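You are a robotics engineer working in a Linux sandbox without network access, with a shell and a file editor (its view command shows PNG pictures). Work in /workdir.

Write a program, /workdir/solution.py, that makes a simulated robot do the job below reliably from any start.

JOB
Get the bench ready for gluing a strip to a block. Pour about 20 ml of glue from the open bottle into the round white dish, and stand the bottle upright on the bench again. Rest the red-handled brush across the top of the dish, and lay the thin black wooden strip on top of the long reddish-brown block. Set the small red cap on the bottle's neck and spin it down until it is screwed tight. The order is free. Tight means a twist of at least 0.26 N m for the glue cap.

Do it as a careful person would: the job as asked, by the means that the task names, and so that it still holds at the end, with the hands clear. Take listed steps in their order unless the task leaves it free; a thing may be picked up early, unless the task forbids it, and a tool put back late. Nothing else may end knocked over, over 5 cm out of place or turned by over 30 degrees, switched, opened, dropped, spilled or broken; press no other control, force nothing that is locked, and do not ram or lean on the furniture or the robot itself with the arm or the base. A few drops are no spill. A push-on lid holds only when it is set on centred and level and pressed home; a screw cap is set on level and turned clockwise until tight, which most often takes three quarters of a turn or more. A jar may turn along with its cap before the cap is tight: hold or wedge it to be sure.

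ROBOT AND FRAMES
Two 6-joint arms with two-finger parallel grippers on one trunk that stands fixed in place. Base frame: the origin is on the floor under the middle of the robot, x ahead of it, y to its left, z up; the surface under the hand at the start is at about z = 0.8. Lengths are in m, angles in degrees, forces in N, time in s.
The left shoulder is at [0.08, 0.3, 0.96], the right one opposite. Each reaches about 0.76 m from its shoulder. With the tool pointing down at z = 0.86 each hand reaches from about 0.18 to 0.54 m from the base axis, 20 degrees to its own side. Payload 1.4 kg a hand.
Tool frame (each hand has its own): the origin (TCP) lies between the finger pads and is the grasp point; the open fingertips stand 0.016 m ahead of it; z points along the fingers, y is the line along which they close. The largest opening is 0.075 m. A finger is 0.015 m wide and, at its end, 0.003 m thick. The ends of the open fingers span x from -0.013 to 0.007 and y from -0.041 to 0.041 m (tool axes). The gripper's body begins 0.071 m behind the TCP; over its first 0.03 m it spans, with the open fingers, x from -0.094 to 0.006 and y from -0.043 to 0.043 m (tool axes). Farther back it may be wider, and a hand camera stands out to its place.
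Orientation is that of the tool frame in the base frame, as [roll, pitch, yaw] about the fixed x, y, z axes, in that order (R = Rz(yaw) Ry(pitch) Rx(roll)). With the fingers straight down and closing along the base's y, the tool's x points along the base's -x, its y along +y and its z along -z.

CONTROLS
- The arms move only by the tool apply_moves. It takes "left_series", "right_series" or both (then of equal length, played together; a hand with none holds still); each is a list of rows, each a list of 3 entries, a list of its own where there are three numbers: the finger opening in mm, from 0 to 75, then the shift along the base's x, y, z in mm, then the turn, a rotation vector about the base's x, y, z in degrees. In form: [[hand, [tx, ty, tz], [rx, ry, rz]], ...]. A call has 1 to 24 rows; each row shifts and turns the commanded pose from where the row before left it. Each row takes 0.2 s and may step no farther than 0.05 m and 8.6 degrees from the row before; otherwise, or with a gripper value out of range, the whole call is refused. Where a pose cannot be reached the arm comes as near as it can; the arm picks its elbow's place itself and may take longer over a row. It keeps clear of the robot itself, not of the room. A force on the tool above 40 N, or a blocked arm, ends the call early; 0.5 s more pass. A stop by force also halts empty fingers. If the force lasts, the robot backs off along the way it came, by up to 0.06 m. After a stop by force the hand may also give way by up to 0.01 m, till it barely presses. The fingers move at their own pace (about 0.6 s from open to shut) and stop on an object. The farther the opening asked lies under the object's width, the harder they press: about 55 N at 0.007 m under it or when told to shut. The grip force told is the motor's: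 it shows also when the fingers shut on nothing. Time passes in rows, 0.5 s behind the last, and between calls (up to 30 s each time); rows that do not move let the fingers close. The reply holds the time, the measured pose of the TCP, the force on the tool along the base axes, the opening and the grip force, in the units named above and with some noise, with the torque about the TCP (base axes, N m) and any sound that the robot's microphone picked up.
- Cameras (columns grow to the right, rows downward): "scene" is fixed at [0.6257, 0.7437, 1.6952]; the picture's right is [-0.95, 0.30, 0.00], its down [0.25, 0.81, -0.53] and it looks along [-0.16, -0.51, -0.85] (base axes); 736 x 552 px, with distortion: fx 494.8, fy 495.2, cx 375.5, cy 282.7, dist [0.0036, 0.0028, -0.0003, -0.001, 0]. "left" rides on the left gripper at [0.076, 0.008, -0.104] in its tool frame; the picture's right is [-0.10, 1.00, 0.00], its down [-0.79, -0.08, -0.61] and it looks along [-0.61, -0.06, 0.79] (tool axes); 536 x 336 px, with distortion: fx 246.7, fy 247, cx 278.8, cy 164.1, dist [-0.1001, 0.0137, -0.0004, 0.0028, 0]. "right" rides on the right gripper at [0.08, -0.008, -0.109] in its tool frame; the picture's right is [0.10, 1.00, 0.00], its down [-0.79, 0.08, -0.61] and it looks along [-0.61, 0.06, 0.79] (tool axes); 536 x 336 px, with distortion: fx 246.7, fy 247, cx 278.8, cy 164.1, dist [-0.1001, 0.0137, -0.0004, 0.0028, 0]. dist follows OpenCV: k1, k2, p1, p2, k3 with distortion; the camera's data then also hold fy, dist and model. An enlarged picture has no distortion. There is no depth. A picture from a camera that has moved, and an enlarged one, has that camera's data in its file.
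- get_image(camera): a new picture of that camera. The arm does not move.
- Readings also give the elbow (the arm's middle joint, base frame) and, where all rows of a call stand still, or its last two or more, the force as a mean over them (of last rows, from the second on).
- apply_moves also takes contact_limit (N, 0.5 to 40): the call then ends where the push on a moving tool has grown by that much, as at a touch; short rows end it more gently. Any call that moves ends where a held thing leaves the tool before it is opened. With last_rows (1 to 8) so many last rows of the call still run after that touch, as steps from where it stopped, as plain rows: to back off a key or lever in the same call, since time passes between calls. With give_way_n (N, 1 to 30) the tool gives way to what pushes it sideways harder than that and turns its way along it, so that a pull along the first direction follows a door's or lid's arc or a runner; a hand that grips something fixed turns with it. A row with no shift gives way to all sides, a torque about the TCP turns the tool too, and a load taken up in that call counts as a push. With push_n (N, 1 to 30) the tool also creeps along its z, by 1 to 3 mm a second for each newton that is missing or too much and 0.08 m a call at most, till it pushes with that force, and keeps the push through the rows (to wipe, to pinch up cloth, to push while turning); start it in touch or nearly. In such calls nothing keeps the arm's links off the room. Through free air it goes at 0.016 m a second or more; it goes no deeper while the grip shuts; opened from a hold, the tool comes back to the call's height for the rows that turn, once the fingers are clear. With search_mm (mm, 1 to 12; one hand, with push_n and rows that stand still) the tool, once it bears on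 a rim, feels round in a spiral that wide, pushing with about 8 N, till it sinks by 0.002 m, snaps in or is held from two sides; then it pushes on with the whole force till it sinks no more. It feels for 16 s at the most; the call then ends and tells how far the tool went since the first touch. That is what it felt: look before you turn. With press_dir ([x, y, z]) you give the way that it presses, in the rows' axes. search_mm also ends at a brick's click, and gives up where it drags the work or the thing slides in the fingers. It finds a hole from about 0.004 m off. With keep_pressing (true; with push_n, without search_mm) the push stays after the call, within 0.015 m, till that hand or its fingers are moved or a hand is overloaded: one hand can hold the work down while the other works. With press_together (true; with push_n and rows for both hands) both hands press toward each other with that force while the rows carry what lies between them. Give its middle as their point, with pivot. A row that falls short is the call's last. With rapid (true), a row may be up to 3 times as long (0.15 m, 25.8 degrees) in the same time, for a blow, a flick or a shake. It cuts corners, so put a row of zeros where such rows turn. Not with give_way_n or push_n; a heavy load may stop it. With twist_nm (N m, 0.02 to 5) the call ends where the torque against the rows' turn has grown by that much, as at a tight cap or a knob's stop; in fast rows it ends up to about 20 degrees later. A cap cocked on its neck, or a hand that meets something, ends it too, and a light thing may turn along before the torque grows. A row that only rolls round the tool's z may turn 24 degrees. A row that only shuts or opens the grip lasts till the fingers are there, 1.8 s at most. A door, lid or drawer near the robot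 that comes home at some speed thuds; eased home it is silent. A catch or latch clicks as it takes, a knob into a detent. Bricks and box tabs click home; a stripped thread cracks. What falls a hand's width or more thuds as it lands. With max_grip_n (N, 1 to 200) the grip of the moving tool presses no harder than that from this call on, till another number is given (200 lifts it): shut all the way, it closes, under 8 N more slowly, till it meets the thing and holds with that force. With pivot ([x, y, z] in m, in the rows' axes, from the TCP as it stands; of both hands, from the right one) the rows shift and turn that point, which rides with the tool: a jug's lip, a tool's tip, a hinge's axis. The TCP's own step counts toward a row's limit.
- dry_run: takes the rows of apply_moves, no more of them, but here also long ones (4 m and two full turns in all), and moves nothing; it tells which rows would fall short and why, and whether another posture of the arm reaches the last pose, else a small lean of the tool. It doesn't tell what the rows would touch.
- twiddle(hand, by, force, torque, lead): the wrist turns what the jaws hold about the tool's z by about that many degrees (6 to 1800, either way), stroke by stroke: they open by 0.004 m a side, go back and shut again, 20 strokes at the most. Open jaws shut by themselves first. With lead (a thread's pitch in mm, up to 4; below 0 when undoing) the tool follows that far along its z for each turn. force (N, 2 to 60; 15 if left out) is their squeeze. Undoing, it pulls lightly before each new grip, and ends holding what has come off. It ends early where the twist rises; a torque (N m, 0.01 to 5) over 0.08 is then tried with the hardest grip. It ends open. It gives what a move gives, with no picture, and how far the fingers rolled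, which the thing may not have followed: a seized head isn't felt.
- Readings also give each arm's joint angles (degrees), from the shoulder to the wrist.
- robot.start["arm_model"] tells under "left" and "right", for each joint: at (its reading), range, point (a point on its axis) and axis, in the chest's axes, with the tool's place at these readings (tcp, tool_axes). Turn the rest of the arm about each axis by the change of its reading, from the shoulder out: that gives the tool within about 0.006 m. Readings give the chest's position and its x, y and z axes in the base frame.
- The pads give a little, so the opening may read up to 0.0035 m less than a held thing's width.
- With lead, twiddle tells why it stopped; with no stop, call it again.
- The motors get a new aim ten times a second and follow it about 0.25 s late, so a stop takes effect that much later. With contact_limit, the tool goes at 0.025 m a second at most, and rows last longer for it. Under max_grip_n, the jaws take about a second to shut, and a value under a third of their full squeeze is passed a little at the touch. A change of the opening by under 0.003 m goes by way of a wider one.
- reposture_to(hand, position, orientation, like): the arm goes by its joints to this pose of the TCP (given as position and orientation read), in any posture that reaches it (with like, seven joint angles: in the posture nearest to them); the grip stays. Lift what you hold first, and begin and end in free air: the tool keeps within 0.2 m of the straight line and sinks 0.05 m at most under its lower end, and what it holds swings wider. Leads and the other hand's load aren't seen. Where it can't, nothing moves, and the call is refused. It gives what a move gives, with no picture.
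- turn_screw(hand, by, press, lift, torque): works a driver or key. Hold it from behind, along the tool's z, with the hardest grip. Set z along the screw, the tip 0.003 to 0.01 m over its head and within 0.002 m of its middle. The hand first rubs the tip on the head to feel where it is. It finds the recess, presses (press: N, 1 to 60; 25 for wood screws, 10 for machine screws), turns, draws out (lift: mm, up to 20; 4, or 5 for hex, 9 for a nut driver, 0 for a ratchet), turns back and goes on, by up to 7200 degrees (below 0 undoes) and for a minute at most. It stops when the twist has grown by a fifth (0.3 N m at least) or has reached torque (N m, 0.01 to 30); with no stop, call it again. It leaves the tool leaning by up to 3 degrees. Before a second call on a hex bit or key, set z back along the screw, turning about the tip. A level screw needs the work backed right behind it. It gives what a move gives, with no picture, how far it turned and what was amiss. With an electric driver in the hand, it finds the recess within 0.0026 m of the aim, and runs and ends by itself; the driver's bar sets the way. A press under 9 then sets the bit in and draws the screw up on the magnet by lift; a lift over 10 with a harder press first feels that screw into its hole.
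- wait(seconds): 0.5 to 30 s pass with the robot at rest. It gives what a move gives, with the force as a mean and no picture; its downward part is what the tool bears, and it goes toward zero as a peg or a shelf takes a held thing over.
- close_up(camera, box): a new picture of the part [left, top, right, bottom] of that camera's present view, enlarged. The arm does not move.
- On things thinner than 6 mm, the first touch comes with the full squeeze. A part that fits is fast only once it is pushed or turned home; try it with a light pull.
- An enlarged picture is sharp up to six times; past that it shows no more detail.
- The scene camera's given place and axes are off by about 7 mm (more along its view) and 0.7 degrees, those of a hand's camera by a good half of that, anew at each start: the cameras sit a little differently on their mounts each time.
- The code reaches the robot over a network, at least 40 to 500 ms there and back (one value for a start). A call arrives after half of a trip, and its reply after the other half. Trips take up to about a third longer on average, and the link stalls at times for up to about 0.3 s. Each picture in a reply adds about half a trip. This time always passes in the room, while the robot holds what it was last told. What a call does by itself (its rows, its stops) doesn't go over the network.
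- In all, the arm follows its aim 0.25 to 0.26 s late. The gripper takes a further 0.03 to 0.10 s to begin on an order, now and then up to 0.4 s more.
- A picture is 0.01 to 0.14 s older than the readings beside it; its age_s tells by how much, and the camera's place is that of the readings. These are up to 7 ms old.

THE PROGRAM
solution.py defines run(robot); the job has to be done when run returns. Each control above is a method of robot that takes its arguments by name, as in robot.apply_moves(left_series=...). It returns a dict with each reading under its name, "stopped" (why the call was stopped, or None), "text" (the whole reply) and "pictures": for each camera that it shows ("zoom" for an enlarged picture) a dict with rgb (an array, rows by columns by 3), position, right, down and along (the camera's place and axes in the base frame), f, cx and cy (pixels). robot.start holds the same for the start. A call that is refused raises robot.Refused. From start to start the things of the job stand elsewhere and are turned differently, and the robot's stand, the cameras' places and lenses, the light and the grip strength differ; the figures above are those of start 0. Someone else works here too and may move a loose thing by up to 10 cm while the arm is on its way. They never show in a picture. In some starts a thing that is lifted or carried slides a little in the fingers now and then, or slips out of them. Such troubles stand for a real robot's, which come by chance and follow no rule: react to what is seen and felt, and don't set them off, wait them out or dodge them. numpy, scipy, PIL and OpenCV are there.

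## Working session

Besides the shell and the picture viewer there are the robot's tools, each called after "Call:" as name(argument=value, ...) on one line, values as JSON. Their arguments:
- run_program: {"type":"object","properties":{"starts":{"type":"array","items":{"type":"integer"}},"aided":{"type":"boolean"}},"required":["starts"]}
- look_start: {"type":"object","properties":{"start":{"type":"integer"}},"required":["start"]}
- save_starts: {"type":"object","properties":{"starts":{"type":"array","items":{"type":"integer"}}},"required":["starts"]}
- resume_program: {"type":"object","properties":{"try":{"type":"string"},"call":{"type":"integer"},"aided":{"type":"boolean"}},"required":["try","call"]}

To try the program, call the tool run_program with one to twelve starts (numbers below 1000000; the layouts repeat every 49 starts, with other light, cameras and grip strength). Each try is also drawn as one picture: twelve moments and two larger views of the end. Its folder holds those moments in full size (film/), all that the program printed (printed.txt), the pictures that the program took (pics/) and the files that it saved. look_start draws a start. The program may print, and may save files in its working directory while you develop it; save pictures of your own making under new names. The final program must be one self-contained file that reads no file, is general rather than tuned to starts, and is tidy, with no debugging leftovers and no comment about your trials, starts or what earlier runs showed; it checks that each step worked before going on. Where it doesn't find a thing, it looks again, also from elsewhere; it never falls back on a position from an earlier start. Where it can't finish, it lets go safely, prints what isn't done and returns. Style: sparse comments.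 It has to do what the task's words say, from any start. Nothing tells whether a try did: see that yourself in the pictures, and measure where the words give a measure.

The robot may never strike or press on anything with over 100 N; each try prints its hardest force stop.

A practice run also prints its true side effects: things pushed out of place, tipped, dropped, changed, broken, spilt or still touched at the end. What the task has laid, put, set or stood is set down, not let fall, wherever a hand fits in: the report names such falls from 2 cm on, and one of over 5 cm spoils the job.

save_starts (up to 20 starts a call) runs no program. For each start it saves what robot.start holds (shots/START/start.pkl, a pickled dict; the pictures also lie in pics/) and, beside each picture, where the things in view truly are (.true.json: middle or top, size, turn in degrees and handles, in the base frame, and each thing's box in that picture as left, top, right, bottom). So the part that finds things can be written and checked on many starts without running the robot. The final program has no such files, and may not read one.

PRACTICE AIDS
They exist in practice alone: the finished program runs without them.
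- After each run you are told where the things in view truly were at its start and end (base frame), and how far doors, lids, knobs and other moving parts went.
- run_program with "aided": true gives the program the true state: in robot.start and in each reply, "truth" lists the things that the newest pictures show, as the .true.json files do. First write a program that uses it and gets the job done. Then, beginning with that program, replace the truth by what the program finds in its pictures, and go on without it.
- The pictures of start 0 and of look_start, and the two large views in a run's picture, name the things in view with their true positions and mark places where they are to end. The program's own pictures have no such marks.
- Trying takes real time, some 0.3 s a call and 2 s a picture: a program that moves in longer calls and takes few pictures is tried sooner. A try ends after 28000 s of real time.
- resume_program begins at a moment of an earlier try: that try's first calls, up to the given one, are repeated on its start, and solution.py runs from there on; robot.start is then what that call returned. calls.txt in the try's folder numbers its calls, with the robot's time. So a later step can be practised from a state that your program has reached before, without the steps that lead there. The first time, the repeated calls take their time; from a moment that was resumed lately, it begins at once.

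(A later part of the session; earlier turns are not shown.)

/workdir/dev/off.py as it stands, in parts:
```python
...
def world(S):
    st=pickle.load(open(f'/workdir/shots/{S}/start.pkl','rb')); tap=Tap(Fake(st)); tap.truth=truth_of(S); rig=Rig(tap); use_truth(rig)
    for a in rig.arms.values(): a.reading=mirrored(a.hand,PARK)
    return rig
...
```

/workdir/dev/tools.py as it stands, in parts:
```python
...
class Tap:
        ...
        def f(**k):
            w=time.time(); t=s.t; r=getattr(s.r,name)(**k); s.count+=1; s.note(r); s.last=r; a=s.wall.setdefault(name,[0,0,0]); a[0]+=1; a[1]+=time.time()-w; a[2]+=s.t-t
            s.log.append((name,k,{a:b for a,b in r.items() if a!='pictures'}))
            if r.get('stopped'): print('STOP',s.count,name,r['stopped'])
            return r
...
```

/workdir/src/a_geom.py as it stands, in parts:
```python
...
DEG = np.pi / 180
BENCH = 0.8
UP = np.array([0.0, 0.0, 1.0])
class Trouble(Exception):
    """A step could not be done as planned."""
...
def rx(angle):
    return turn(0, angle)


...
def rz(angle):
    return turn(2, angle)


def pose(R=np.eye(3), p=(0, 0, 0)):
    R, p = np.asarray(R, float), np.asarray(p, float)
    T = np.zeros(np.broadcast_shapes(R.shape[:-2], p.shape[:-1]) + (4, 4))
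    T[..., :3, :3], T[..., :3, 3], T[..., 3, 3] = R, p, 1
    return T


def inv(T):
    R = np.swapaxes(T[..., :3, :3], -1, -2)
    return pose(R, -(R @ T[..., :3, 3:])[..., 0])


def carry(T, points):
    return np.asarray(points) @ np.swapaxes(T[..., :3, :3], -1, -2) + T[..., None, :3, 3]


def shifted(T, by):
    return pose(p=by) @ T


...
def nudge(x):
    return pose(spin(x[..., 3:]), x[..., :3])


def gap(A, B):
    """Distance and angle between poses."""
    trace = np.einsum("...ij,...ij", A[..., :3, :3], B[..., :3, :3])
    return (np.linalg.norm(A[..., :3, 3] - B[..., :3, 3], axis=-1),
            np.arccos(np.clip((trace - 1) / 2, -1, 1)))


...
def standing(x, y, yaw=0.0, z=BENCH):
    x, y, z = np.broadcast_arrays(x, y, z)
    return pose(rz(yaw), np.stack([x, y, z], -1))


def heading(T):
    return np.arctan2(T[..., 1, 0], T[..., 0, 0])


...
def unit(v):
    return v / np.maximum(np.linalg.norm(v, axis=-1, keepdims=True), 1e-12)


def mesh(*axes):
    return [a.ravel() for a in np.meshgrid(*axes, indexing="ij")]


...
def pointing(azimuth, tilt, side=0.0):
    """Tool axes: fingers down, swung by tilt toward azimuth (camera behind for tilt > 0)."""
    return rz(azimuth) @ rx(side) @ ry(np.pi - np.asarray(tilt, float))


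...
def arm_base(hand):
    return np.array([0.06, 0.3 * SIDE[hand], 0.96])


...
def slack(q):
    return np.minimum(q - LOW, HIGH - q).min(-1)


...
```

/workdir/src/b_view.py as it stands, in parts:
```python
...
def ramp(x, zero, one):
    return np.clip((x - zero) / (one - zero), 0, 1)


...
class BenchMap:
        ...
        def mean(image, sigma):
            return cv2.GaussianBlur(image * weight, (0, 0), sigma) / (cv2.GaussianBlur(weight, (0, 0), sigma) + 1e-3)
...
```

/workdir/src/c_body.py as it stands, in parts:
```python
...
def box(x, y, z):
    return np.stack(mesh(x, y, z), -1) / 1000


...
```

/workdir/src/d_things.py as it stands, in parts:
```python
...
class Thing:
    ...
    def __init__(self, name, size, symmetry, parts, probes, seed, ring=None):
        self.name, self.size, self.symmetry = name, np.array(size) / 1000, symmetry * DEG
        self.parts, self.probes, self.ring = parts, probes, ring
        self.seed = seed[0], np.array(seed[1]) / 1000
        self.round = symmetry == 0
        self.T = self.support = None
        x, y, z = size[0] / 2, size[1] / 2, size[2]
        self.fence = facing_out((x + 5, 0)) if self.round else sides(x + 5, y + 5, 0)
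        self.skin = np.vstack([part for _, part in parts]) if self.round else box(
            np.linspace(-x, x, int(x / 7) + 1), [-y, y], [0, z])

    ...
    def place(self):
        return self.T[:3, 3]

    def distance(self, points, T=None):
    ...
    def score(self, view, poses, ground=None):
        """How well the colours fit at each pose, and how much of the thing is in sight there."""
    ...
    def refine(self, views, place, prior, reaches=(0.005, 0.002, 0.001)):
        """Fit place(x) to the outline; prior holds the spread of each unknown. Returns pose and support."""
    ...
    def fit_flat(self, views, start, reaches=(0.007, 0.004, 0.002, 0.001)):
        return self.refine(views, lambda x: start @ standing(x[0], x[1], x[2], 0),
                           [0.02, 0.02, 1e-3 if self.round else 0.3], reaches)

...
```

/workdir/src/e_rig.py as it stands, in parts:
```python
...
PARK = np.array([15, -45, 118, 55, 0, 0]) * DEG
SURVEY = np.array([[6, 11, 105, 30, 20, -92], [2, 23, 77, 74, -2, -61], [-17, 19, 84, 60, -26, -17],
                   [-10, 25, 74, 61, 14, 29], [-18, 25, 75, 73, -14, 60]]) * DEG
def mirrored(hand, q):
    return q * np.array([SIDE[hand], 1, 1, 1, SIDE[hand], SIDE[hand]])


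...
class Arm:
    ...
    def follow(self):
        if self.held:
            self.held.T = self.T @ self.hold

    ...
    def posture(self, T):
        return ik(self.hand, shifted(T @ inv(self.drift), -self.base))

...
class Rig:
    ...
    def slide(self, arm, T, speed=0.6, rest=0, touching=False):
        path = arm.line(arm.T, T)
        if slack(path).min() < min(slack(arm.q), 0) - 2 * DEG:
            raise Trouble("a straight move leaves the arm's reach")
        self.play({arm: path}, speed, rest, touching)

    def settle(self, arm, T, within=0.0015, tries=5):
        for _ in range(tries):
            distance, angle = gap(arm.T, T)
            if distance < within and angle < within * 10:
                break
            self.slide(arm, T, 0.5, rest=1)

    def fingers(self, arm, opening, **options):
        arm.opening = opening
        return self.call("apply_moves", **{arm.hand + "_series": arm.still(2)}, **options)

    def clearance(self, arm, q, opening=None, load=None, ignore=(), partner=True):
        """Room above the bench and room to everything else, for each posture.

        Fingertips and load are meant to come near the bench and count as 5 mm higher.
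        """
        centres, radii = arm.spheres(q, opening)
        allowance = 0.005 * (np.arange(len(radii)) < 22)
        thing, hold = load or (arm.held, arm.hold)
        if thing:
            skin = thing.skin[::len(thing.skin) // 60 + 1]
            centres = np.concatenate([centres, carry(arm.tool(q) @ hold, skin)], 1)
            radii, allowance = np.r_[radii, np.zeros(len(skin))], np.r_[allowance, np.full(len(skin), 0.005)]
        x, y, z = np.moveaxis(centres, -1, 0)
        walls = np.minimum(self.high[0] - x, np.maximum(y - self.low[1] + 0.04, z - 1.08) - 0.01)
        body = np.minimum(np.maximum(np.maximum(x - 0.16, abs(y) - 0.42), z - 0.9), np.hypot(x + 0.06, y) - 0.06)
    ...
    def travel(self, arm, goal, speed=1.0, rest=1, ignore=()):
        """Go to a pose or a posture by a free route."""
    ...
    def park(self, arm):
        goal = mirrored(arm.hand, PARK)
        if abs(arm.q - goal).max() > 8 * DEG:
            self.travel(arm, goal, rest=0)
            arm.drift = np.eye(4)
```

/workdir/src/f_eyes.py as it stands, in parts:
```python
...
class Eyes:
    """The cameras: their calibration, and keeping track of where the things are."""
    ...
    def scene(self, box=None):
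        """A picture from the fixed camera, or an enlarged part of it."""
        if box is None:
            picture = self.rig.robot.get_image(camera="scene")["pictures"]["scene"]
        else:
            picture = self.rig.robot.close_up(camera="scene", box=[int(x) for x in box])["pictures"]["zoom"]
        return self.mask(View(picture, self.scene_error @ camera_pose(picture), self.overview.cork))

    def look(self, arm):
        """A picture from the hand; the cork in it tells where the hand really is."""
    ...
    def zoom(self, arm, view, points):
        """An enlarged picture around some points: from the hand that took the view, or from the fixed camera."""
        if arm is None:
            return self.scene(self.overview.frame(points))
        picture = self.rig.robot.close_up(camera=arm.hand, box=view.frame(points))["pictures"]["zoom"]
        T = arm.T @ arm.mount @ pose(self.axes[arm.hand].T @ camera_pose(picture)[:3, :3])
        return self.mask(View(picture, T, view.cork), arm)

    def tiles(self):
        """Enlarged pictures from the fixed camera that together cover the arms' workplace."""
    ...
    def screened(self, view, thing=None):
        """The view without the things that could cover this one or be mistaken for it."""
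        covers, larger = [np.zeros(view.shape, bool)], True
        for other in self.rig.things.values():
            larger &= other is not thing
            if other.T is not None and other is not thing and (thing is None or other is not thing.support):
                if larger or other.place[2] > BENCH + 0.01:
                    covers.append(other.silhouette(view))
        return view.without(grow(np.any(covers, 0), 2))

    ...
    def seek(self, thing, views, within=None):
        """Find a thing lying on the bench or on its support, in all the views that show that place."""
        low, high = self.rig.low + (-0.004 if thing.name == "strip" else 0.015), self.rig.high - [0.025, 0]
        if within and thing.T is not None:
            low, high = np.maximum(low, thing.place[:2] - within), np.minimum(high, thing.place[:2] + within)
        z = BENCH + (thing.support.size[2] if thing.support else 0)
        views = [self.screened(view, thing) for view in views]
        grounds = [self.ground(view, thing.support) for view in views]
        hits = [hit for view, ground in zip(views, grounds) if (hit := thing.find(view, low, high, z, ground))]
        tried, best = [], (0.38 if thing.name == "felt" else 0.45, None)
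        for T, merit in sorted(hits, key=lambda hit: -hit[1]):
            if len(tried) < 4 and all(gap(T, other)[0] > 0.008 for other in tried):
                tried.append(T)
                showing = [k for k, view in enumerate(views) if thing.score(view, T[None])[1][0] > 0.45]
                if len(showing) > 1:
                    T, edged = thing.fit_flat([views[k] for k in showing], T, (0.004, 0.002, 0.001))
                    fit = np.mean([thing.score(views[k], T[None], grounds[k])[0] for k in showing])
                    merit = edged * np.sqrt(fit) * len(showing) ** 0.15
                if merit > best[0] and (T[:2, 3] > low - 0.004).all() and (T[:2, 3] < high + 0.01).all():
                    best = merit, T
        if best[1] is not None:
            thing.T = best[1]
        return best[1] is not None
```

Call:
run_program(starts=[0,1,2,3,4,5,6,7,8,9,10,11], aided=true)

```text
start 0: the program ran to its end; ended at 28 s after 22 calls; force stops 0; side effects: none; picture: runs/016_start0/film.png
truly, at the start (base frame, m): glue bottle middle [0.593, 0.138, 0.857], turned 177.0 degrees; glue dish middle [0.521, 0.037, 0.817], turned 127.0 degrees; cork-faced assembly bench top [0.64, 0.07, 0.8], turned -180.0 degrees; glue brush middle [0.536, 0.54, 0.808], turned -64.0 degrees; ebony strip middle [0.518, 0.207, 0.803], turned -85.0 degrees; mahogany block middle [0.544, -0.076, 0.809], turned 1.0 degrees; glue cap middle [0.52, 0.323, 0.812], turned -180.0 degrees; felt buffing block middle [0.69, 0.343, 0.815], turned -180.0 degrees
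truly, at the end (base frame, m): glue bottle middle [0.593, 0.138, 0.857], turned 177.0 degrees; glue dish middle [0.521, 0.037, 0.817], turned 127.0 degrees; cork-faced assembly bench top [0.64, 0.07, 0.8], turned -180.0 degrees; glue brush middle [0.536, 0.54, 0.808], turned -64.0 degrees; ebony strip middle [0.518, 0.207, 0.803], turned -85.0 degrees; mahogany block middle [0.544, -0.076, 0.809], turned 1.0 degrees; glue cap middle [0.52, 0.323, 0.812], turned -180.0 degrees; felt buffing block middle [0.69, 0.343, 0.815], turned -180.0 degrees
state survey call 22 t 27.5
11 [ 0.35 -0.55] [0.93 0.69] bottle [ 1.8  -0.32] | dish [1.45 0.55] | block [2.37 0.42] | brush [-0.99  2.68] | cap [ 0.97 -0.33] | strip [1.15 0.11] | felt [ 1.1  -0.72]

start 1: the program ran to its end; ended at 29 s after 21 calls; force stops 0; side effects: none; picture: runs/016_start1/film.png
truly, at the start (base frame, m): glue bottle middle [0.423, 0.109, 0.857], turned 100.0 degrees; glue dish middle [0.639, -0.141, 0.817], turned -142.0 degrees; cork-faced assembly bench top [0.54, 0.07, 0.8], turned -180.0 degrees; glue brush middle [0.545, 0.365, 0.808], turned 62.0 degrees; ebony strip middle [0.388, -0.087, 0.803], turned 82.0 degrees; mahogany block middle [0.379, -0.267, 0.809], turned -96.0 degrees; glue cap middle [0.469, 0.17, 0.812], turned -180.0 degrees; felt buffing block middle [0.639, 0.19, 0.815], turned -180.0 degrees
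truly, at the end (base frame, m): glue bottle middle [0.423, 0.109, 0.857], turned 100.0 degrees; glue dish middle [0.639, -0.141, 0.817], turned -142.0 degrees; cork-faced assembly bench top [0.54, 0.07, 0.8], turned -180.0 degrees; glue brush middle [0.545, 0.365, 0.808], turned 62.0 degrees; ebony strip middle [0.388, -0.087, 0.803], turned 82.0 degrees; mahogany block middle [0.379, -0.267, 0.809], turned -96.0 degrees; glue cap middle [0.469, 0.17, 0.812], turned -180.0 degrees; felt buffing block middle [0.639, 0.19, 0.815], turned -180.0 degrees
state survey call 21 t 28.2
11 [ 0.25 -0.55] [0.83 0.69] bottle [ 0.74 -0.71] | dish [0.29 0.18] | block [1.31 0.89] | brush [-1.63 -3.11] | cap [ 0.45 -0.15] | strip [ 1.   -0.14] | felt [1.41 1.92]

start 2: the program ran to its end; ended at 26 s after 20 calls; force stops 0; side effects: none; picture: runs/016_start2/film.png
truly, at the start (base frame, m): glue bottle middle [0.692, 0.007, 0.857], turned 146.0 degrees; glue dish middle [0.483, -0.135, 0.817], turned -2.0 degrees; cork-faced assembly bench top [0.64, 0.22, 0.8], turned -180.0 degrees; glue brush middle [0.515, 0.365, 0.808], turned -128.0 degrees; ebony strip middle [0.434, -0.021, 0.803], turned 94.0 degrees; mahogany block middle [0.564, -0.375, 0.809], turned -178.0 degrees; glue cap middle [0.52, 0.137, 0.812], turned -180.0 degrees; felt buffing block middle [0.69, 0.157, 0.815], turned -180.0 degrees
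truly, at the end (base frame, m): glue bottle middle [0.692, 0.007, 0.857], turned 146.0 degrees; glue dish middle [0.483, -0.135, 0.817], turned -2.0 degrees; cork-faced assembly bench top [0.64, 0.22, 0.8], turned -180.0 degrees; glue brush middle [0.515, 0.365, 0.808], turned -128.0 degrees; ebony strip middle [0.434, -0.021, 0.803], turned 94.0 degrees; mahogany block middle [0.564, -0.375, 0.809], turned -178.0 degrees; glue cap middle [0.52, 0.137, 0.812], turned -180.0 degrees; felt buffing block middle [0.69, 0.157, 0.815], turned -180.0 degrees
state survey call 20 t 25.4
10 [ 0.36 -0.4 ] [0.93 0.83] bottle [ 2.36 -0.4 ] | dish [1.33 0.27] | block [2.17 0.35] | brush [2.81 1.7 ] | cap [ 1.83 -0.07] | strip [1.65 0.54] | felt [ 3.2  -0.47]

start 3: the program ran to its end; ended at 32 s after 19 calls; force stops 0; side effects: none; picture: runs/016_start3/film.png
truly, at the start (base frame, m): glue bottle middle [0.604, 0.005, 0.857], turned 163.0 degrees; glue dish middle [0.672, -0.119, 0.817], turned 133.0 degrees; cork-faced assembly bench top [0.49, 0.07, 0.8], turned -180.0 degrees; glue brush middle [0.56, 0.368, 0.808], turned -12.0 degrees; ebony strip middle [0.462, -0.06, 0.803], turned -101.0 degrees; mahogany block middle [0.407, -0.298, 0.809], turned -16.0 degrees; glue cap middle [0.525, 0.17, 0.812], turned -180.0 degrees; felt buffing block middle [0.695, 0.19, 0.815], turned -180.0 degrees
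truly, at the end (base frame, m): glue bottle middle [0.604, 0.005, 0.857], turned 163.0 degrees; glue dish middle [0.672, -0.119, 0.817], turned 133.0 degrees; cork-faced assembly bench top [0.49, 0.07, 0.8], turned -180.0 degrees; glue brush middle [0.56, 0.368, 0.808], turned -12.0 degrees; ebony strip middle [0.462, -0.06, 0.803], turned -101.0 degrees; mahogany block middle [0.407, -0.298, 0.809], turned -16.0 degrees; glue cap middle [0.525, 0.17, 0.812], turned -180.0 degrees; felt buffing block middle [0.695, 0.19, 0.815], turned -180.0 degrees
state survey call 19 t 30.1
10 [ 0.2  -0.55] [0.78 0.69] bottle [ 1.51 -0.16] | dish [ 1.4 -0.8] | block [ 1.55 -0.12] | brush [-1.87 -0.79] | cap [ 1.62 -0.89] | strip [ 2.09 -0.64] | felt [ 1.89 -0.47]

start 4: the program ran to its end; ended at 30 s after 19 calls; force stops 0; side effects: none; picture: runs/016_start4/film.png
truly, at the start (base frame, m): glue bottle middle [0.638, -0.136, 0.857], turned 100.0 degrees; glue dish middle [0.658, -0.221, 0.817], turned -179.0 degrees; cork-faced assembly bench top [0.59, 0.02, 0.8], turned -180.0 degrees; glue brush middle [0.521, 0.23, 0.808], turned -71.0 degrees; ebony strip middle [0.34, -0.231, 0.803], turned -107.0 degrees; mahogany block middle [0.499, -0.266, 0.809], turned -11.0 degrees; glue cap middle [0.47, -0.001, 0.812], turned -180.0 degrees; felt buffing block middle [0.64, 0.019, 0.815], turned -180.0 degrees
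truly, at the end (base frame, m): glue bottle middle [0.638, -0.136, 0.857], turned 100.0 degrees; glue dish middle [0.658, -0.221, 0.817], turned -179.0 degrees; cork-faced assembly bench top [0.59, 0.02, 0.8], turned -180.0 degrees; glue brush middle [0.521, 0.23, 0.808], turned -71.0 degrees; ebony strip middle [0.34, -0.231, 0.803], turned -107.0 degrees; mahogany block middle [0.499, -0.266, 0.809], turned -11.0 degrees; glue cap middle [0.47, -0.001, 0.812], turned -180.0 degrees; felt buffing block middle [0.64, 0.019, 0.815], turned -180.0 degrees
state survey call 19 t 29.2
10 [ 0.31 -0.6 ] [0.88 0.64] bottle [2.61 0.06] | dish [ 1.3  -0.34] | block [ 1.82 -0.08] | brush [1.31 3.57] | cap [2.3  0.03] | strip [1.97 0.07] | felt [ 2.73 -1.9 ]

start 5: the program ran to its end; ended at 24 s after 19 calls; force stops 0; side effects: none; picture: runs/016_start5/film.png
truly, at the start (base frame, m): glue bottle middle [0.606, 0.102, 0.857], turned -17.0 degrees; glue dish middle [0.534, -0.16, 0.817], turned 3.0 degrees; cork-faced assembly bench top [0.54, 0.07, 0.8], turned -180.0 degrees; glue brush middle [0.382, 0.274, 0.808], turned 5.0 degrees; ebony strip middle [0.263, -0.071, 0.803], turned -97.0 degrees; mahogany block middle [0.362, -0.045, 0.809], turned -107.0 degrees; glue cap middle [0.42, 0.221, 0.812], turned -180.0 degrees; felt buffing block middle [0.59, 0.241, 0.815], turned -180.0 degrees
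truly, at the end (base frame, m): glue bottle middle [0.606, 0.102, 0.857], turned -17.0 degrees; glue dish middle [0.534, -0.16, 0.817], turned 3.0 degrees; cork-faced assembly bench top [0.54, 0.07, 0.8], turned -180.0 degrees; glue brush middle [0.382, 0.274, 0.808], turned 5.0 degrees; ebony strip middle [0.263, -0.071, 0.803], turned -97.0 degrees; mahogany block middle [0.362, -0.045, 0.809], turned -107.0 degrees; glue cap middle [0.42, 0.221, 0.812], turned -180.0 degrees; felt buffing block middle [0.59, 0.241, 0.815], turned -180.0 degrees
state survey call 19 t 23.8
10 [ 0.25 -0.55] [0.83 0.69] bottle [1.14 0.53] | dish [0.98 0.48] | block [1.72 0.08] | brush [-0.72 -0.62] | cap [ 1.46 -0.03] | strip [2.5  0.35] | felt [2.91 0.09]

start 6: the program ran to its end; ended at 25 s after 20 calls; force stops 0; side effects: none; picture: runs/016_start6/film.png
truly, at the start (base frame, m): glue bottle middle [0.487, 0.248, 0.857], turned 90.0 degrees; glue dish middle [0.486, 0.071, 0.817], turned -46.0 degrees; cork-faced assembly bench top [0.54, 0.12, 0.8], turned -180.0 degrees; glue brush middle [0.308, 0.412, 0.808], turned 178.0 degrees; ebony strip middle [0.37, 0.146, 0.803], turned 112.0 degrees; mahogany block middle [0.277, -0.13, 0.809], turned 88.0 degrees; glue cap middle [0.42, 0.265, 0.812], turned -180.0 degrees; felt buffing block middle [0.59, 0.285, 0.815], turned -180.0 degrees
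truly, at the end (base frame, m): glue bottle middle [0.487, 0.248, 0.857], turned 90.0 degrees; glue dish middle [0.486, 0.071, 0.817], turned -46.0 degrees; cork-faced assembly bench top [0.54, 0.12, 0.8], turned -180.0 degrees; glue brush middle [0.308, 0.412, 0.808], turned 178.0 degrees; ebony strip middle [0.37, 0.146, 0.803], turned 112.0 degrees; mahogany block middle [0.277, -0.13, 0.809], turned 88.0 degrees; glue cap middle [0.42, 0.265, 0.812], turned -180.0 degrees; felt buffing block middle [0.59, 0.285, 0.815], turned -180.0 degrees
state survey call 20 t 24.7
11 [ 0.26 -0.5 ] [0.84 0.74] bottle [ 3.62 -0.19] | dish [ 2.04 -0.16] | block [1.32 1.01] | brush [7.84 0.71] | cap [3.15 0.65] | strip [2.47 0.45] | felt [3.73 0.21]

start 7: the program ran to its end; ended at 30 s after 19 calls; force stops 0; side effects: none; picture: runs/016_start7/film.png
truly, at the start (base frame, m): glue bottle middle [0.632, 0.107, 0.857], turned 101.0 degrees; glue dish middle [0.593, -0.211, 0.817], turned 95.0 degrees; cork-faced assembly bench top [0.54, 0.02, 0.8], turned -180.0 degrees; glue brush middle [0.52, 0.268, 0.808], turned 129.0 degrees; ebony strip middle [0.456, -0.081, 0.803], turned -126.0 degrees; mahogany block middle [0.437, -0.24, 0.809], turned -180.0 degrees; glue cap middle [0.551, 0.12, 0.812], turned -180.0 degrees; felt buffing block middle [0.721, 0.14, 0.815], turned -180.0 degrees
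truly, at the end (base frame, m): glue bottle middle [0.632, 0.107, 0.857], turned 101.0 degrees; glue dish middle [0.593, -0.211, 0.817], turned 95.0 degrees; cork-faced assembly bench top [0.54, 0.02, 0.8], turned -180.0 degrees; glue brush middle [0.52, 0.268, 0.808], turned 129.0 degrees; ebony strip middle [0.456, -0.081, 0.803], turned -126.0 degrees; mahogany block middle [0.437, -0.24, 0.809], turned -180.0 degrees; glue cap middle [0.551, 0.12, 0.812], turned -180.0 degrees; felt buffing block middle [0.721, 0.14, 0.815], turned -180.0 degrees
state survey call 19 t 28.9
10 [ 0.25 -0.6 ] [0.83 0.64] bottle [ 2.33 -0.67] | dish [ 0.79 -0.14] | block [1.17 0.12] | brush [ 3.71 -2.31] | cap [ 1.99 -0.13] | strip [1.3  0.32] | felt [ 2.65 -1.47]

start 8: the program ran to its end; ended at 26 s after 19 calls; force stops 0; side effects: none; picture: runs/016_start8/film.png
truly, at the start (base frame, m): glue bottle middle [0.562, 0.164, 0.857], turned 100.0 degrees; glue dish middle [0.628, -0.135, 0.817], turned 102.0 degrees; cork-faced assembly bench top [0.59, 0.07, 0.8], turned -180.0 degrees; glue brush middle [0.534, 0.387, 0.808], turned -176.0 degrees; ebony strip middle [0.387, -0.01, 0.803], turned -79.0 degrees; mahogany block middle [0.594, -0.285, 0.809], turned -166.0 degrees; glue cap middle [0.47, 0.139, 0.812], turned -180.0 degrees; felt buffing block middle [0.64, 0.159, 0.815], turned -180.0 degrees
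truly, at the end (base frame, m): glue bottle middle [0.562, 0.164, 0.857], turned 100.0 degrees; glue dish middle [0.628, -0.135, 0.817], turned 102.0 degrees; cork-faced assembly bench top [0.59, 0.07, 0.8], turned -180.0 degrees; glue brush middle [0.534, 0.387, 0.808], turned -176.0 degrees; ebony strip middle [0.387, -0.01, 0.803], turned -79.0 degrees; mahogany block middle [0.594, -0.285, 0.809], turned -166.0 degrees; glue cap middle [0.47, 0.139, 0.812], turned -180.0 degrees; felt buffing block middle [0.64, 0.159, 0.815], turned -180.0 degrees
state survey call 19 t 25.4
10 [ 0.3  -0.55] [0.88 0.69] bottle [ 2.33 -0.34] | dish [ 0.99 -0.29] | block [0.97 0.48] | brush [ 4.7  -0.49] | cap [1.88 0.01] | strip [1.47 0.84] | felt MISS

start 9: the program ran to its end; ended at 27 s after 22 calls; force stops 0; side effects: none; picture: runs/016_start9/film.png
truly, at the start (base frame, m): glue bottle middle [0.484, 0.147, 0.857], turned -99.0 degrees; glue dish middle [0.576, -0.02, 0.817], turned 13.0 degrees; cork-faced assembly bench top [0.54, 0.02, 0.8], turned -180.0 degrees; glue brush middle [0.5, 0.55, 0.808], turned 31.0 degrees; ebony strip middle [0.327, -0.019, 0.803], turned 26.0 degrees; mahogany block middle [0.332, -0.149, 0.809], turned -27.0 degrees; glue cap middle [0.42, 0.307, 0.812], turned -180.0 degrees; felt buffing block middle [0.59, 0.327, 0.815], turned -180.0 degrees
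truly, at the end (base frame, m): glue bottle middle [0.484, 0.147, 0.857], turned -99.0 degrees; glue dish middle [0.576, -0.02, 0.817], turned 13.0 degrees; cork-faced assembly bench top [0.54, 0.02, 0.8], turned -180.0 degrees; glue brush middle [0.5, 0.55, 0.808], turned 31.0 degrees; ebony strip middle [0.327, -0.019, 0.803], turned 26.0 degrees; mahogany block middle [0.332, -0.149, 0.809], turned -27.0 degrees; glue cap middle [0.42, 0.307, 0.812], turned -180.0 degrees; felt buffing block middle [0.59, 0.327, 0.815], turned -180.0 degrees
state survey call 22 t 26.1
11 [ 0.26 -0.6 ] [0.83 0.64] bottle [1.71 0.48] | dish [1.53 1.15] | block [1.38 0.8 ] | brush [-1.69 -0.99] | cap [1.42 1.21] | strip [1.39 0.93] | felt [1.65 0.45]

start 10: the program ran to its end; ended at 25 s after 19 calls; force stops 0; side effects: none; picture: runs/016_start10/film.png
truly, at the start (base frame, m): glue bottle middle [0.483, 0.255, 0.857], turned 79.0 degrees; glue dish middle [0.63, 0.072, 0.817], turned -147.0 degrees; cork-faced assembly bench top [0.59, 0.07, 0.8], turned -180.0 degrees; glue brush middle [0.556, 0.514, 0.808], turned -106.0 degrees; ebony strip middle [0.506, 0.186, 0.803], turned 163.0 degrees; mahogany block middle [0.415, -0.108, 0.809], turned 83.0 degrees; glue cap middle [0.47, 0.365, 0.812], turned -180.0 degrees; felt buffing block middle [0.64, 0.385, 0.815], turned -180.0 degrees
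truly, at the end (base frame, m): glue bottle middle [0.483, 0.255, 0.857], turned 79.0 degrees; glue dish middle [0.63, 0.072, 0.817], turned -147.0 degrees; cork-faced assembly bench top [0.59, 0.07, 0.8], turned -180.0 degrees; glue brush middle [0.556, 0.514, 0.808], turned -106.0 degrees; ebony strip middle [0.506, 0.186, 0.803], turned 163.0 degrees; mahogany block middle [0.415, -0.108, 0.809], turned 83.0 degrees; glue cap middle [0.47, 0.365, 0.812], turned -180.0 degrees; felt buffing block middle [0.64, 0.385, 0.815], turned -180.0 degrees
state survey call 19 t 24.8
10 [ 0.31 -0.55] [0.88 0.69] bottle [ 1.87 -0.63] | dish [ 1.12 -0.99] | block [ 1.57 -0.6 ] | brush [2.31 0.2 ] | cap [ 2.07 -0.46] | strip [ 1.43 -0.58] | felt [ 1.79 -0.19]

start 11: the program ran to its end; ended at 25 s after 19 calls; force stops 0; side effects: none; picture: runs/016_start11/film.png
truly, at the start (base frame, m): glue bottle middle [0.654, 0.099, 0.857], turned 96.0 degrees; glue dish middle [0.705, -0.041, 0.817], turned -46.0 degrees; cork-faced assembly bench top [0.64, 0.07, 0.8], turned -180.0 degrees; glue brush middle [0.743, 0.335, 0.808], turned -67.0 degrees; ebony strip middle [0.61, -0.003, 0.803], turned -60.0 degrees; mahogany block middle [0.645, -0.24, 0.809], turned -86.0 degrees; glue cap middle [0.631, 0.17, 0.812], turned -180.0 degrees; felt buffing block middle [0.801, 0.19, 0.815], turned -180.0 degrees
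truly, at the end (base frame, m): glue bottle middle [0.654, 0.099, 0.857], turned 96.0 degrees; glue dish middle [0.705, -0.041, 0.817], turned -46.0 degrees; cork-faced assembly bench top [0.64, 0.07, 0.8], turned -180.0 degrees; glue brush middle [0.743, 0.335, 0.808], turned -67.0 degrees; ebony strip middle [0.61, -0.003, 0.803], turned -60.0 degrees; mahogany block middle [0.645, -0.24, 0.809], turned -86.0 degrees; glue cap middle [0.631, 0.17, 0.812], turned -180.0 degrees; felt buffing block middle [0.801, 0.19, 0.815], turned -180.0 degrees
state survey call 19 t 24.1
10 [ 0.35 -0.55] [0.93 0.68] bottle [ 2.14 -1.14] | dish [0.96 0.05] | block [1.46 0.2 ] | brush [-0.5   2.26] | cap [ 1.66 -0.73] | strip [ 1.3  -0.35] | felt [ 3.02 -1.49]
```

```bash
cd /workdir; python - <<'E'
p='src/e_rig.py'; s=open(p).read()
s=s.replace("np.arange(len(radii)) < 22","np.arange(len(radii)) < 24")
open(p,'w').write(s)
p='src/d_things.py'; s=open(p).read()
s=s.replace("        self.T = self.support = None\n","        self.T = self.support = None\n        self.lost = False\n")
open(p,'w').write(s)
p='src/f_eyes.py'; s=open(p).read()
s=s.replace("""            thing.T = best[1]
        return best[1] is not None
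""","""            thing.T, thing.lost = best[1], False
        return best[1] is not None

    def confirm(self, thing, views):
        \"\"\"Refit a thing where it is thought to be; returns the pose and its merit, or None if out of sight.\"\"\"
        views = [self.screened(view, thing) for view in views if 0.03 < view.depth(thing.place) < view.f[0] / 330]
        views = [view for view in views if thing.score(view, thing.T[None])[1][0] > 0.4]
        if not views:
            return None
        T, edged = thing.fit_flat(views, thing.T)
        return T, edged * np.sqrt(np.mean([thing.score(view, T[None])[0] for view in views]))

    def review(self, views, focus=None):
        \"\"\"Check the things in sight and look for those that have left their place; True if the focus is seen.\"\"\"
        seen, held = False, [arm.held for arm in self.rig.arms.values()]
        for thing in self.rig.things.values():
            if thing.T is None or thing in held:
                continue
            found = self.confirm(thing, views)
            if found and found[1] > 0.4:
                if thing is focus or gap(thing.T, found[0])[0] > 0.008:
                    thing.T = found[0]
                thing.lost = False
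            elif found:
                thing.lost = True
                self.seek(thing, views + [self.zoom(None, None, thing.place + box([-120, 120], [-120, 120], [0]))], 0.16)
            seen |= thing is focus and found is not None and not thing.lost
        return seen

    def vantages(self, point, distance, steepness):
        \"\"\"Arms and postures whose camera faces a point, the most comfortable first.\"\"\"
        options = []
        for arm in self.rig.arms.values():
            azimuth, down, roll = mesh(np.arange(0, 360, 15) * DEG, np.array(steepness) * DEG, np.arange(-120, 121, 20) * DEG)
            R = pointing(azimuth, np.pi / 2 - down) @ rz(roll + np.pi / 2) @ rx(-8 * DEG)
            along = pointing(azimuth, np.pi / 2 - down)[:, :, 2]
            q = arm.posture(pose(R, point - distance * along) @ inv(arm.mount))
            q = q[slack(q) > 5 * DEG]
            if len(q) and not arm.held:
                floor, room = self.rig.clearance(arm, q)
                merit = np.minimum(slack(q), 25 * DEG) + 4 * np.minimum(floor, 0.14) + 10 * room - 0.1 * abs(q - arm.q).max(1)
                options += [(merit[k], arm, q[k]) for k in np.nonzero((floor > 0.04) & (room > 0.02))[0]]
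        return [option[1:] for option in sorted(options, key=lambda option: -option[0])]

    def hunt(self, thing):
        \"\"\"Look for a thing from the fixed camera, then from above its last place, then from everywhere.\"\"\"
        rig = self.rig
        for arm in rig.arms.values():
            rig.park(arm)
        views = self.tiles()
        self.review(views)
        if self.seek(thing, views, 0.25):
            return
        stops = self.vantages(thing.place, 0.3, (50, 65, 80))[:1] if thing.T is not None else []
        for arm, q in stops + [(arm, mirrored(arm.hand, q)) for arm in rig.arms.values() for q in SURVEY]:
            rig.park(rig.other(arm))
            rig.travel(arm, q, rest=2)
            views = [self.look(arm)]
            self.review(views)
            if self.seek(thing, views + [self.scene()]):
                return
        raise Trouble(f"the {thing.name} is not to be seen")

    def check_hold(self, arm, view):
        \"\"\"Refit the held thing's place between the fingers; returns how well its outline was seen.\"\"\"
        thing, T, best = arm.held, arm.T, (0, arm.hold)
        close = [self.zoom(arm, view, carry(T @ arm.hold, thing.skin))] if thing.name == "cap" else []
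        for slid in (0, 0.008, 0.016):
            start = shifted(T @ arm.hold, -slid * UP)
            fitted, edged = thing.refine([view] + close, lambda x: T @ nudge(x) @ inv(T) @ start,
                                         np.array([0.005, 0.001, 0.005, 0.02, 0.15, 0.02]), (0.007, 0.004, 0.002, 0.001))
            if edged > best[0]:
                best = edged, inv(T) @ fitted
            if edged > 0.7:
                break
        if best[0] > 0.45:
            arm.hold = best[1]
            arm.follow()
        return best[0]
""")
s=s.replace("""            if other.T is not None and other is not thing and (thing is None or other is not thing.support):
                if larger or other.place[2] > BENCH + 0.01:""","""            if other.T is not None and not other.lost and other is not thing and (thing is None or other is not thing.support):
                if larger or other.place[2] > BENCH + 0.01:""")
open(p,'w').write(s)
E
cat > src/g_hands.py <<'E'
# ---------------------------------------------------------------- handling

# Width where it is held, opening on the way there, squeeze, and the tool's tilts.
HANDLING = {
    "bottle": (0.053, 0.075, 40, (-55, -35, -10, 15, 35, 50, 62)),
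    "cap": (0.029, 0.055, 30, (0, -30, -15, 15, 30, 42, 50)),
    "brush": (0.024, 0.05, 40, (0, -30, -15, 15, 30, 42, 50)),
    "strip": (0.02, 0.044, 30, (0, -30, -15, 15, 30, 42, 50)),
}
RELAY = 0.7


def grips(thing):
    """Poses of the tool in the thing's frame, one for each tilt."""
    tilt = np.array(HANDLING[thing.name][3]) * DEG
    R = pointing(0, tilt)
    if thing.name == "bottle":
        x, z = 0.002 * np.sign(tilt), np.interp(tilt / DEG, [-55, -35, 35, 62], [0.057, 0.062, 0.062, 0.064])
    elif thing.name == "cap":
        x, z = -0.003 * np.sin(tilt), np.where(tilt == 0, 0.023, 0.02)
    else:
        lowest = (R @ np.array([[0.007, -0.008], [0, 0], [0.016, 0.016]]))[:, 2].min(1)
        x, z = -0.012 * np.sin(tilt), (0.001 if thing.name == "strip" else 0.002) - lowest
    return pose(R, np.c_[x, 0 * x, z])


def turns(thing, step=15):
    """Turns about the upright axis that leave a thing the same to the fingers."""
    return pose(rz(np.arange(0, 360, step if thing.round else 180) * DEG))


def drawn_back(T, distance):
    return T @ pose(p=(0, 0, -distance))


class Hands:
    """Taking things up and setting them down, by way of other places on the bench where the reach demands it."""

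    def __init__(self, rig, eyes):
        self.rig, self.eyes, self.arms = rig, eyes, list(rig.arms.values())
        self.whim = 0.0

    def risk(self, arm, tools, thing, support=None, partner=None):
        """A cost for each tool pose at which the thing is taken or left; infinite where that cannot be."""
        shape, tools = tools.shape[:-2], tools.reshape(-1, 4, 4)
        partner = mirrored(self.rig.other(arm).hand, PARK) if partner is None else partner
        q, back, up = (arm.posture(T) for T in (tools, drawn_back(tools, 0.035), shifted(tools, 0.02 * UP)))
        spare = np.min([slack(q), slack(back) + 2 * DEG, slack(up) + 2 * DEG], 0)
        cost, reachable = np.full(len(q), np.inf), np.nonzero(spare > 2 * DEG)[0]
        for k in np.array_split(reachable, len(reachable) // 300 + 1) if len(reachable) else []:
            floor, room = np.min([self.rig.clearance(arm, postures[k], HANDLING[thing.name][1], (None, None),
                                                     (thing, support), partner) for postures in (q, back)], 0)
            strain = ramp(spare[k], 16 * DEG, 2 * DEG) ** 2 + 1.5 * ramp(room, 0.025, 0.003) ** 2
            cost[k] = np.where((floor > 0.003) & (room > 0.003), strain + 0.1 * (1 + tools[k, 2, 2]), np.inf)
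        return (cost + self.whim * self.rig.random.random(len(cost))).reshape(shape)

    def room(self, thing, poses, support=None):
        """How far the thing would be from the other things at each pose."""
        skin = carry(poses, thing.skin[::len(thing.skin) // 60 + 1])
        return np.min([other.distance(skin.reshape(-1, 3)).reshape(len(poses), -1).min(1)
                       for other in self.rig.things.values() if other.T is not None and other not in (thing, support)], 0)

    def spots(self, thing, step=0.04):
        """Free places on the bench within both arms' workplace."""
        low, high = self.rig.low + 0.045, self.rig.high - 0.07
        poses = standing(*mesh(np.arange(max(low[0], 0.27), min(high[0], 0.62), step), np.arange(max(low[1], -0.32), 0.37, step),
                               [0] if thing.round else np.arange(0, 180, 20) * DEG))
        on_bench = carry(poses, thing.skin)[..., 0].min(1) > self.rig.low[0] + 0.005
        return poses[on_bench & (self.room(thing, poses) > 0.025)]

    def plan(self, thing, finish, partner=None):
        """The best first grip, given what it costs to finish with each arm and tilt.

        Returns the arm, the grip, and the places with their costs at which to leave the thing for
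        another grip (None if this grip can finish). The partner's posture holds for the last grip.
        """
        def table(poses, step, posture=None):
            tools = poses[:, None, None] @ turns(thing, step)[:, None] @ grips(thing)
            return np.array([self.risk(arm, tools, thing, partner=posture) for arm in self.arms])

        def choice(costs):
            a, k, t = np.unravel_index(np.argmin(costs), costs.shape)
            return self.arms[a], turns(thing, 5)[k] @ grips(thing)[t]

        direct = table(thing.T[None], 5, partner)[:, 0] + finish[:, None]
        if direct.min() < RELAY + 0.1:
            return *choice(direct), None
        spots = self.spots(thing)
        spots = spots[np.linalg.norm(spots[:, :3, 3] - thing.place, axis=1) > (0.03 if thing.round else 0)]
        costs = table(spots, 15).min(2) + 0.3 * np.linalg.norm(spots[:, :3, 3] - thing.place, axis=1)[:, None]
        last = costs if partner is None else table(spots, 15, partner).min(2)
        lying = (last + finish[:, None]).min((0, 2))
        onward = (costs + lying[:, None]).min(1) + RELAY
        lying = np.minimum(lying, (costs + onward[:, None]).min((0, 2)))
        onward = (costs + lying[:, None]).min(1) + RELAY
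        indirect = table(thing.T[None], 5)[:, 0] + onward[:, None]
        if min(direct.min(), indirect.min()) == np.inf:
            raise Trouble(f"no way to take the {thing.name} where it is needed")
        if direct.min() <= indirect.min():
            return *choice(direct), None
        return *choice(indirect), (spots, lying + 0.3 * np.linalg.norm(spots[:, :3, 3] - thing.place, axis=1))

    def stage(self, thing, finish, partner=None):
        """Shift the thing until one grip can finish with it; returns that arm and grip."""
        for _ in range(6):
            if thing.T is None or thing.lost:
                self.eyes.hunt(thing)
            arm, grip, relay = self.plan(thing, finish, partner)
            if relay is None:
                return arm, grip
            self.rig.park(self.rig.other(arm))
            if self.grasp(arm, thing, grip):
                self.lift(arm)
                self.put(arm, lambda: relay)
                self.release(arm)
        raise Trouble(f"the {thing.name} could not be brought within reach")

    def fetch(self, thing, finish):
        """Take the thing up in a grip that can finish; returns the arm."""
        for _ in range(4):
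            arm, grip = self.stage(thing, finish)
            self.rig.park(self.rig.other(arm))
            if self.grasp(arm, thing, grip):
                self.lift(arm)
                return arm
        raise Trouble(f"the {thing.name} does not stay where it is seen")

    def clear_of(self, arm, T, way, distance):
        """A reachable pose about that far from T and roughly that way, with the same axes."""
        inward = unit((arm_base(arm.hand) - T[:3, 3]) * [1, 1, 0])
        ways = unit(np.array([way, way + 0.4 * inward, way + UP, way + inward, way - 0.4 * inward, way + 2 * inward]))
        poses = shifted(T, (np.array([1, 0.75, 0.5, 0.3])[:, None, None] * distance * ways).reshape(-1, 3))
        q = arm.posture(poses)
        room = self.rig.clearance(arm, q)[1]
        good = (slack(q) > 2 * DEG) & (room > min(0.012, room.max() - 0.001))
        return poses[np.argmax(good)]

    def grasp(self, arm, thing, grip):
        """Close the fingers on the thing; False if it turns out to be elsewhere."""
        rig, eyes, planned = self.rig, self.eyes, thing.T
        width, opening, squeeze, _ = HANDLING[thing.name]
        rig.fingers(arm, opening)
        T = thing.T @ grip
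        rig.travel(arm, self.clear_of(arm, T, unit(UP - T[:3, 2]), 0.1), rest=2)
        for back in (0.06 if thing.name == "bottle" else 0.035, 0.02, 0):
            if not eyes.review([eyes.look(arm)], thing):
                thing.lost = True
            moved, turned = gap(planned, thing.T)
            if thing.lost or moved > 0.012 or turned > 8 * DEG:
                rig.slide(arm, self.clear_of(arm, arm.T, -arm.T[:3, 2], 0.04))
                return False
            T = drawn_back(thing.T @ grip, back)
            if back > 0.03:
                rig.travel(arm, self.clear_of(arm, thing.T @ grip, -T[:3, 2], back), 0.6, rest=2)
            else:
                rig.slide(arm, T, 0.35, rest=2 if back else 1)
        rig.settle(arm, T, 0.0012, 3)
        rig.fingers(arm, 0, max_grip_n=squeeze)
        if not width - 0.006 < arm.width < width + 0.004:
            thing.lost = True
            self.release(arm, opening)
            raise Trouble(f"the fingers did not close on the {thing.name}")
        hold = inv(arm.T) @ thing.T
        hold = shifted(hold, [0, -carry(hold, grip[2, 3] * UP)[0, 1], 0])
        arm.held, arm.hold, arm.empty_sag, thing.support = thing, hold, arm.sag, None
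        return True

    def examine(self, arm, focus=None):
        """Check the grip and the things around; True if the focus is in sight."""
        view = self.eyes.look(arm)
        if arm.width < HANDLING[arm.held.name][0] - 0.007:
            raise Trouble(f"the {arm.held.name} has slipped out")
        self.eyes.check_hold(arm, view)
        return self.eyes.review([view], focus)

    def lift(self, arm):
        T = self.clear_of(arm, arm.T, UP, 0.03)
        self.rig.slide(arm, T, 0.25, rest=1)
        self.rig.settle(arm, T, 0.005, 2)
        self.examine(arm)

    def put(self, arm, goals, support=None):
        """Set the held thing down at the best of goals(), which gives poses and their costs; keeps the grip."""
        rig, thing = self.rig, arm.held
        for _ in range(4):
            poses, costs = goals()
            poses, costs = poses[np.argsort(costs)[:400]], np.sort(costs)[:400]
            costs = costs + np.where(self.room(thing, poses, support) > 0.008, 0, np.inf)
            poses = poses[:, None] @ turns(thing, 10)
            costs = costs[:, None] + self.risk(arm, poses @ inv(arm.hold), thing, support)
            costs += 0.05 * gap(poses, thing.T)[1]
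            if costs.min() == np.inf:
                raise Trouble(f"no place within reach for the {thing.name}")
            goal = poses[np.unravel_index(np.argmin(costs), costs.shape)]
            before = support and support.T
            rig.travel(arm, self.clear_of(arm, goal @ inv(arm.hold), UP, 0.025), 0.45 if thing.name == "bottle" else 0.7, rest=2)
            if not self.examine(arm, support) and support:
                self.eyes.review([self.eyes.zoom(None, None, carry(support.T, support.skin * 1.5))], support)
            if support and support.lost:
                raise Trouble(f"the {support.name} is gone")
            if support:
                if gap(before, support.T)[0] > 0.015 or gap(before, support.T)[1] > 10 * DEG:
                    continue
                goal = support.T @ inv(before) @ goal
            if self.room(thing, goal[None], support)[0] > 0.004 and slack(arm.posture(goal @ inv(arm.hold))) > 0:
                self.lower(arm, goal @ inv(arm.hold))
                thing.support = support
                return
        raise Trouble(f"the {thing.name} could not be set down")

    def lower(self, arm, T):
        """Come down to a pose, and on until the load rests."""
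        above = shifted(T, 0.006 * UP)
        self.rig.slide(arm, above, 0.25, rest=1)
        self.rig.settle(arm, above, 0.002, 2)
        for depth in (0.003, 0.006, 0.01, 0.014):
            height = arm.T[2, 3]
            self.rig.slide(arm, shifted(T, -depth * UP), 0.12, rest=1, touching=True)
            if arm.T[2, 3] > T[2, 3] - depth + 0.0025 or height - arm.T[2, 3] < 0.0008:
                break

    def release(self, arm, opening=None):
        """Open the fingers and draw back."""
        thing, T = arm.held, arm.T
        if thing:
            arm.sag, opening = arm.empty_sag, HANDLING[thing.name][1]
            self.rig.slide(arm, shifted(T, -0.0005 * UP), 0.3, touching=True)
            thing.T = standing(*thing.place[:2], heading(thing.T), BENCH + (thing.support.size[2] if thing.support else 0))
        arm.held = None
        self.rig.fingers(arm, opening)
        self.rig.slide(arm, self.clear_of(arm, T, -T[:3, 2], 0.06 if opening > 0.07 else 0.045), 0.35, rest=2)
        self.eyes.review([self.eyes.look(arm)], thing)

    def lay(self, thing, support, goals):
        """Move a thing onto a support, to one of goals()."""
        if support.T is None or support.lost:
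            self.eyes.hunt(support)
        poses, costs = goals()
        costs = costs + np.where(self.room(thing, poses, support) > 0.008, 0, np.inf)
        tools = poses[:, None, None] @ turns(thing)[:, None] @ grips(thing)
        finish = np.array([(self.risk(arm, tools, thing, support).min(1) + costs[:, None]).min(0) for arm in self.arms])
        arm = self.fetch(thing, finish)
        self.put(arm, goals, support)
        self.release(arm)
E
cat > src/h_job.py <<'E'
# ---------------------------------------------------------------- the job

class Job:
    def __init__(self, rig, eyes):
        self.rig, self.eyes, self.hands = rig, eyes, Hands(rig, eyes)
        self.bottle, self.dish, self.block, self.brush, self.cap, self.strip, _ = rig.things.values()

    def strip_goals(self):
        along, angle = mesh(np.array([0, -0.015, 0.015, -0.03, 0.03, -0.045, 0.045]), np.arange(-90, 90, 6) * DEG)
        costs = 6 * abs(along) + 1.5 * abs(angle) + 1.5 * (abs(angle) > 20 * DEG)
        return self.block.T @ standing(along, 0, angle, self.block.size[2]), costs

    def brush_goals(self):
        angle = np.arange(0, 180, 6) * DEG
        poses = self.dish.T @ standing(0 * angle, 0, angle, self.dish.size[2] - 0.002)
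        return poses, ramp(self.hands.room(self.brush, poses, self.dish), 0.03, 0.008)

    def lay_strip(self):
        self.hands.lay(self.strip, self.block, self.strip_goals)

    def rest_brush(self):
        self.hands.lay(self.brush, self.dish, self.brush_goals)
E
cat dev/lib.py; cat > dev/t10.py <<'E'
from off import *
for S in range(40):
    rig=world(S); eyes=Eyes(rig); job=Job(rig,eyes); H=job.hands; line=f'{S:2d}'
    for th,sup,goals in ((job.strip,job.block,job.strip_goals),(job.brush,job.dish,job.brush_goals),(job.cap,None,None),(job.bottle,None,None)):
        t0=time.process_time()
        if sup:
            poses,costs=goals(); costs=costs+np.where(H.room(th,poses,sup)>0.008,0,np.inf)
            tools=poses[:,None,None]@turns(th)[:,None]@grips(th)
            finish=np.array([(H.risk(a,tools,th,sup).min(1)+costs[:,None]).min(0) for a in H.arms])
        else:
            finish=np.full((2,7),np.inf); finish[:,0]=0
        here=np.array([H.risk(a,th.T@turns(th,5)[:,None]@grips(th),th) for a in H.arms])
        try:
            arm,grip,relay=H.plan(th,finish); r=f"{arm.hand[0]} {np.arccos(-grip[2,2])/DEG*-np.sign(grip[2,0]):3.0f} {'relay' if relay else '     '}"
        except Trouble as e: r='NONE       '
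        line+=f' | {th.name} {here.min():.1f} {finish.min():.1f} {(here+finish[:,None]).min():.1f} {r} {time.process_time()-t0:.0f}s'
    print(line)
E
cd dev; python t10.py
```

```text
import glob, pickle, json, time, sys
import numpy as np
np.set_printoptions(precision=2,suppress=True,linewidth=200)
for _f in sorted(glob.glob('/workdir/src/[a-y]_*.py')): exec(compile(open(_f).read(),_f,'exec'))Traceback (most recent call last):
  File "/workdir/dev/t10.py", line 9, in <module>
    finish=np.array([(H.risk(a,tools,th,sup).min(1)+costs[:,None]).min(0) for a in H.arms])
                      ~~~~~~^^^^^^^^^^^^^^^^
  File "/workdir/src/g_hands.py", line 51, in risk
    floor, room = np.min([self.rig.clearance(arm, postures[k], HANDLING[thing.name][1], (None, None),
                          ~~~~~~~~~~~~~~~~~~^^^^^^^^^^^^^^^^^^^^^^^^^^^^^^^^^^^^^^^^^^^^^^^^^^^^^^^^^
                                             (thing, support), partner) for postures in (q, back)], 0)
                                             ^^^^^^^^^^^^^^^^^^^^^^^^^^
  File "/workdir/src/e_rig.py", line 180, in clearance
    if partner:
       ^^^^^^^
ValueError: The truth value of an array with more than one element is ambiguous. Use a.any() or a.all()
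```

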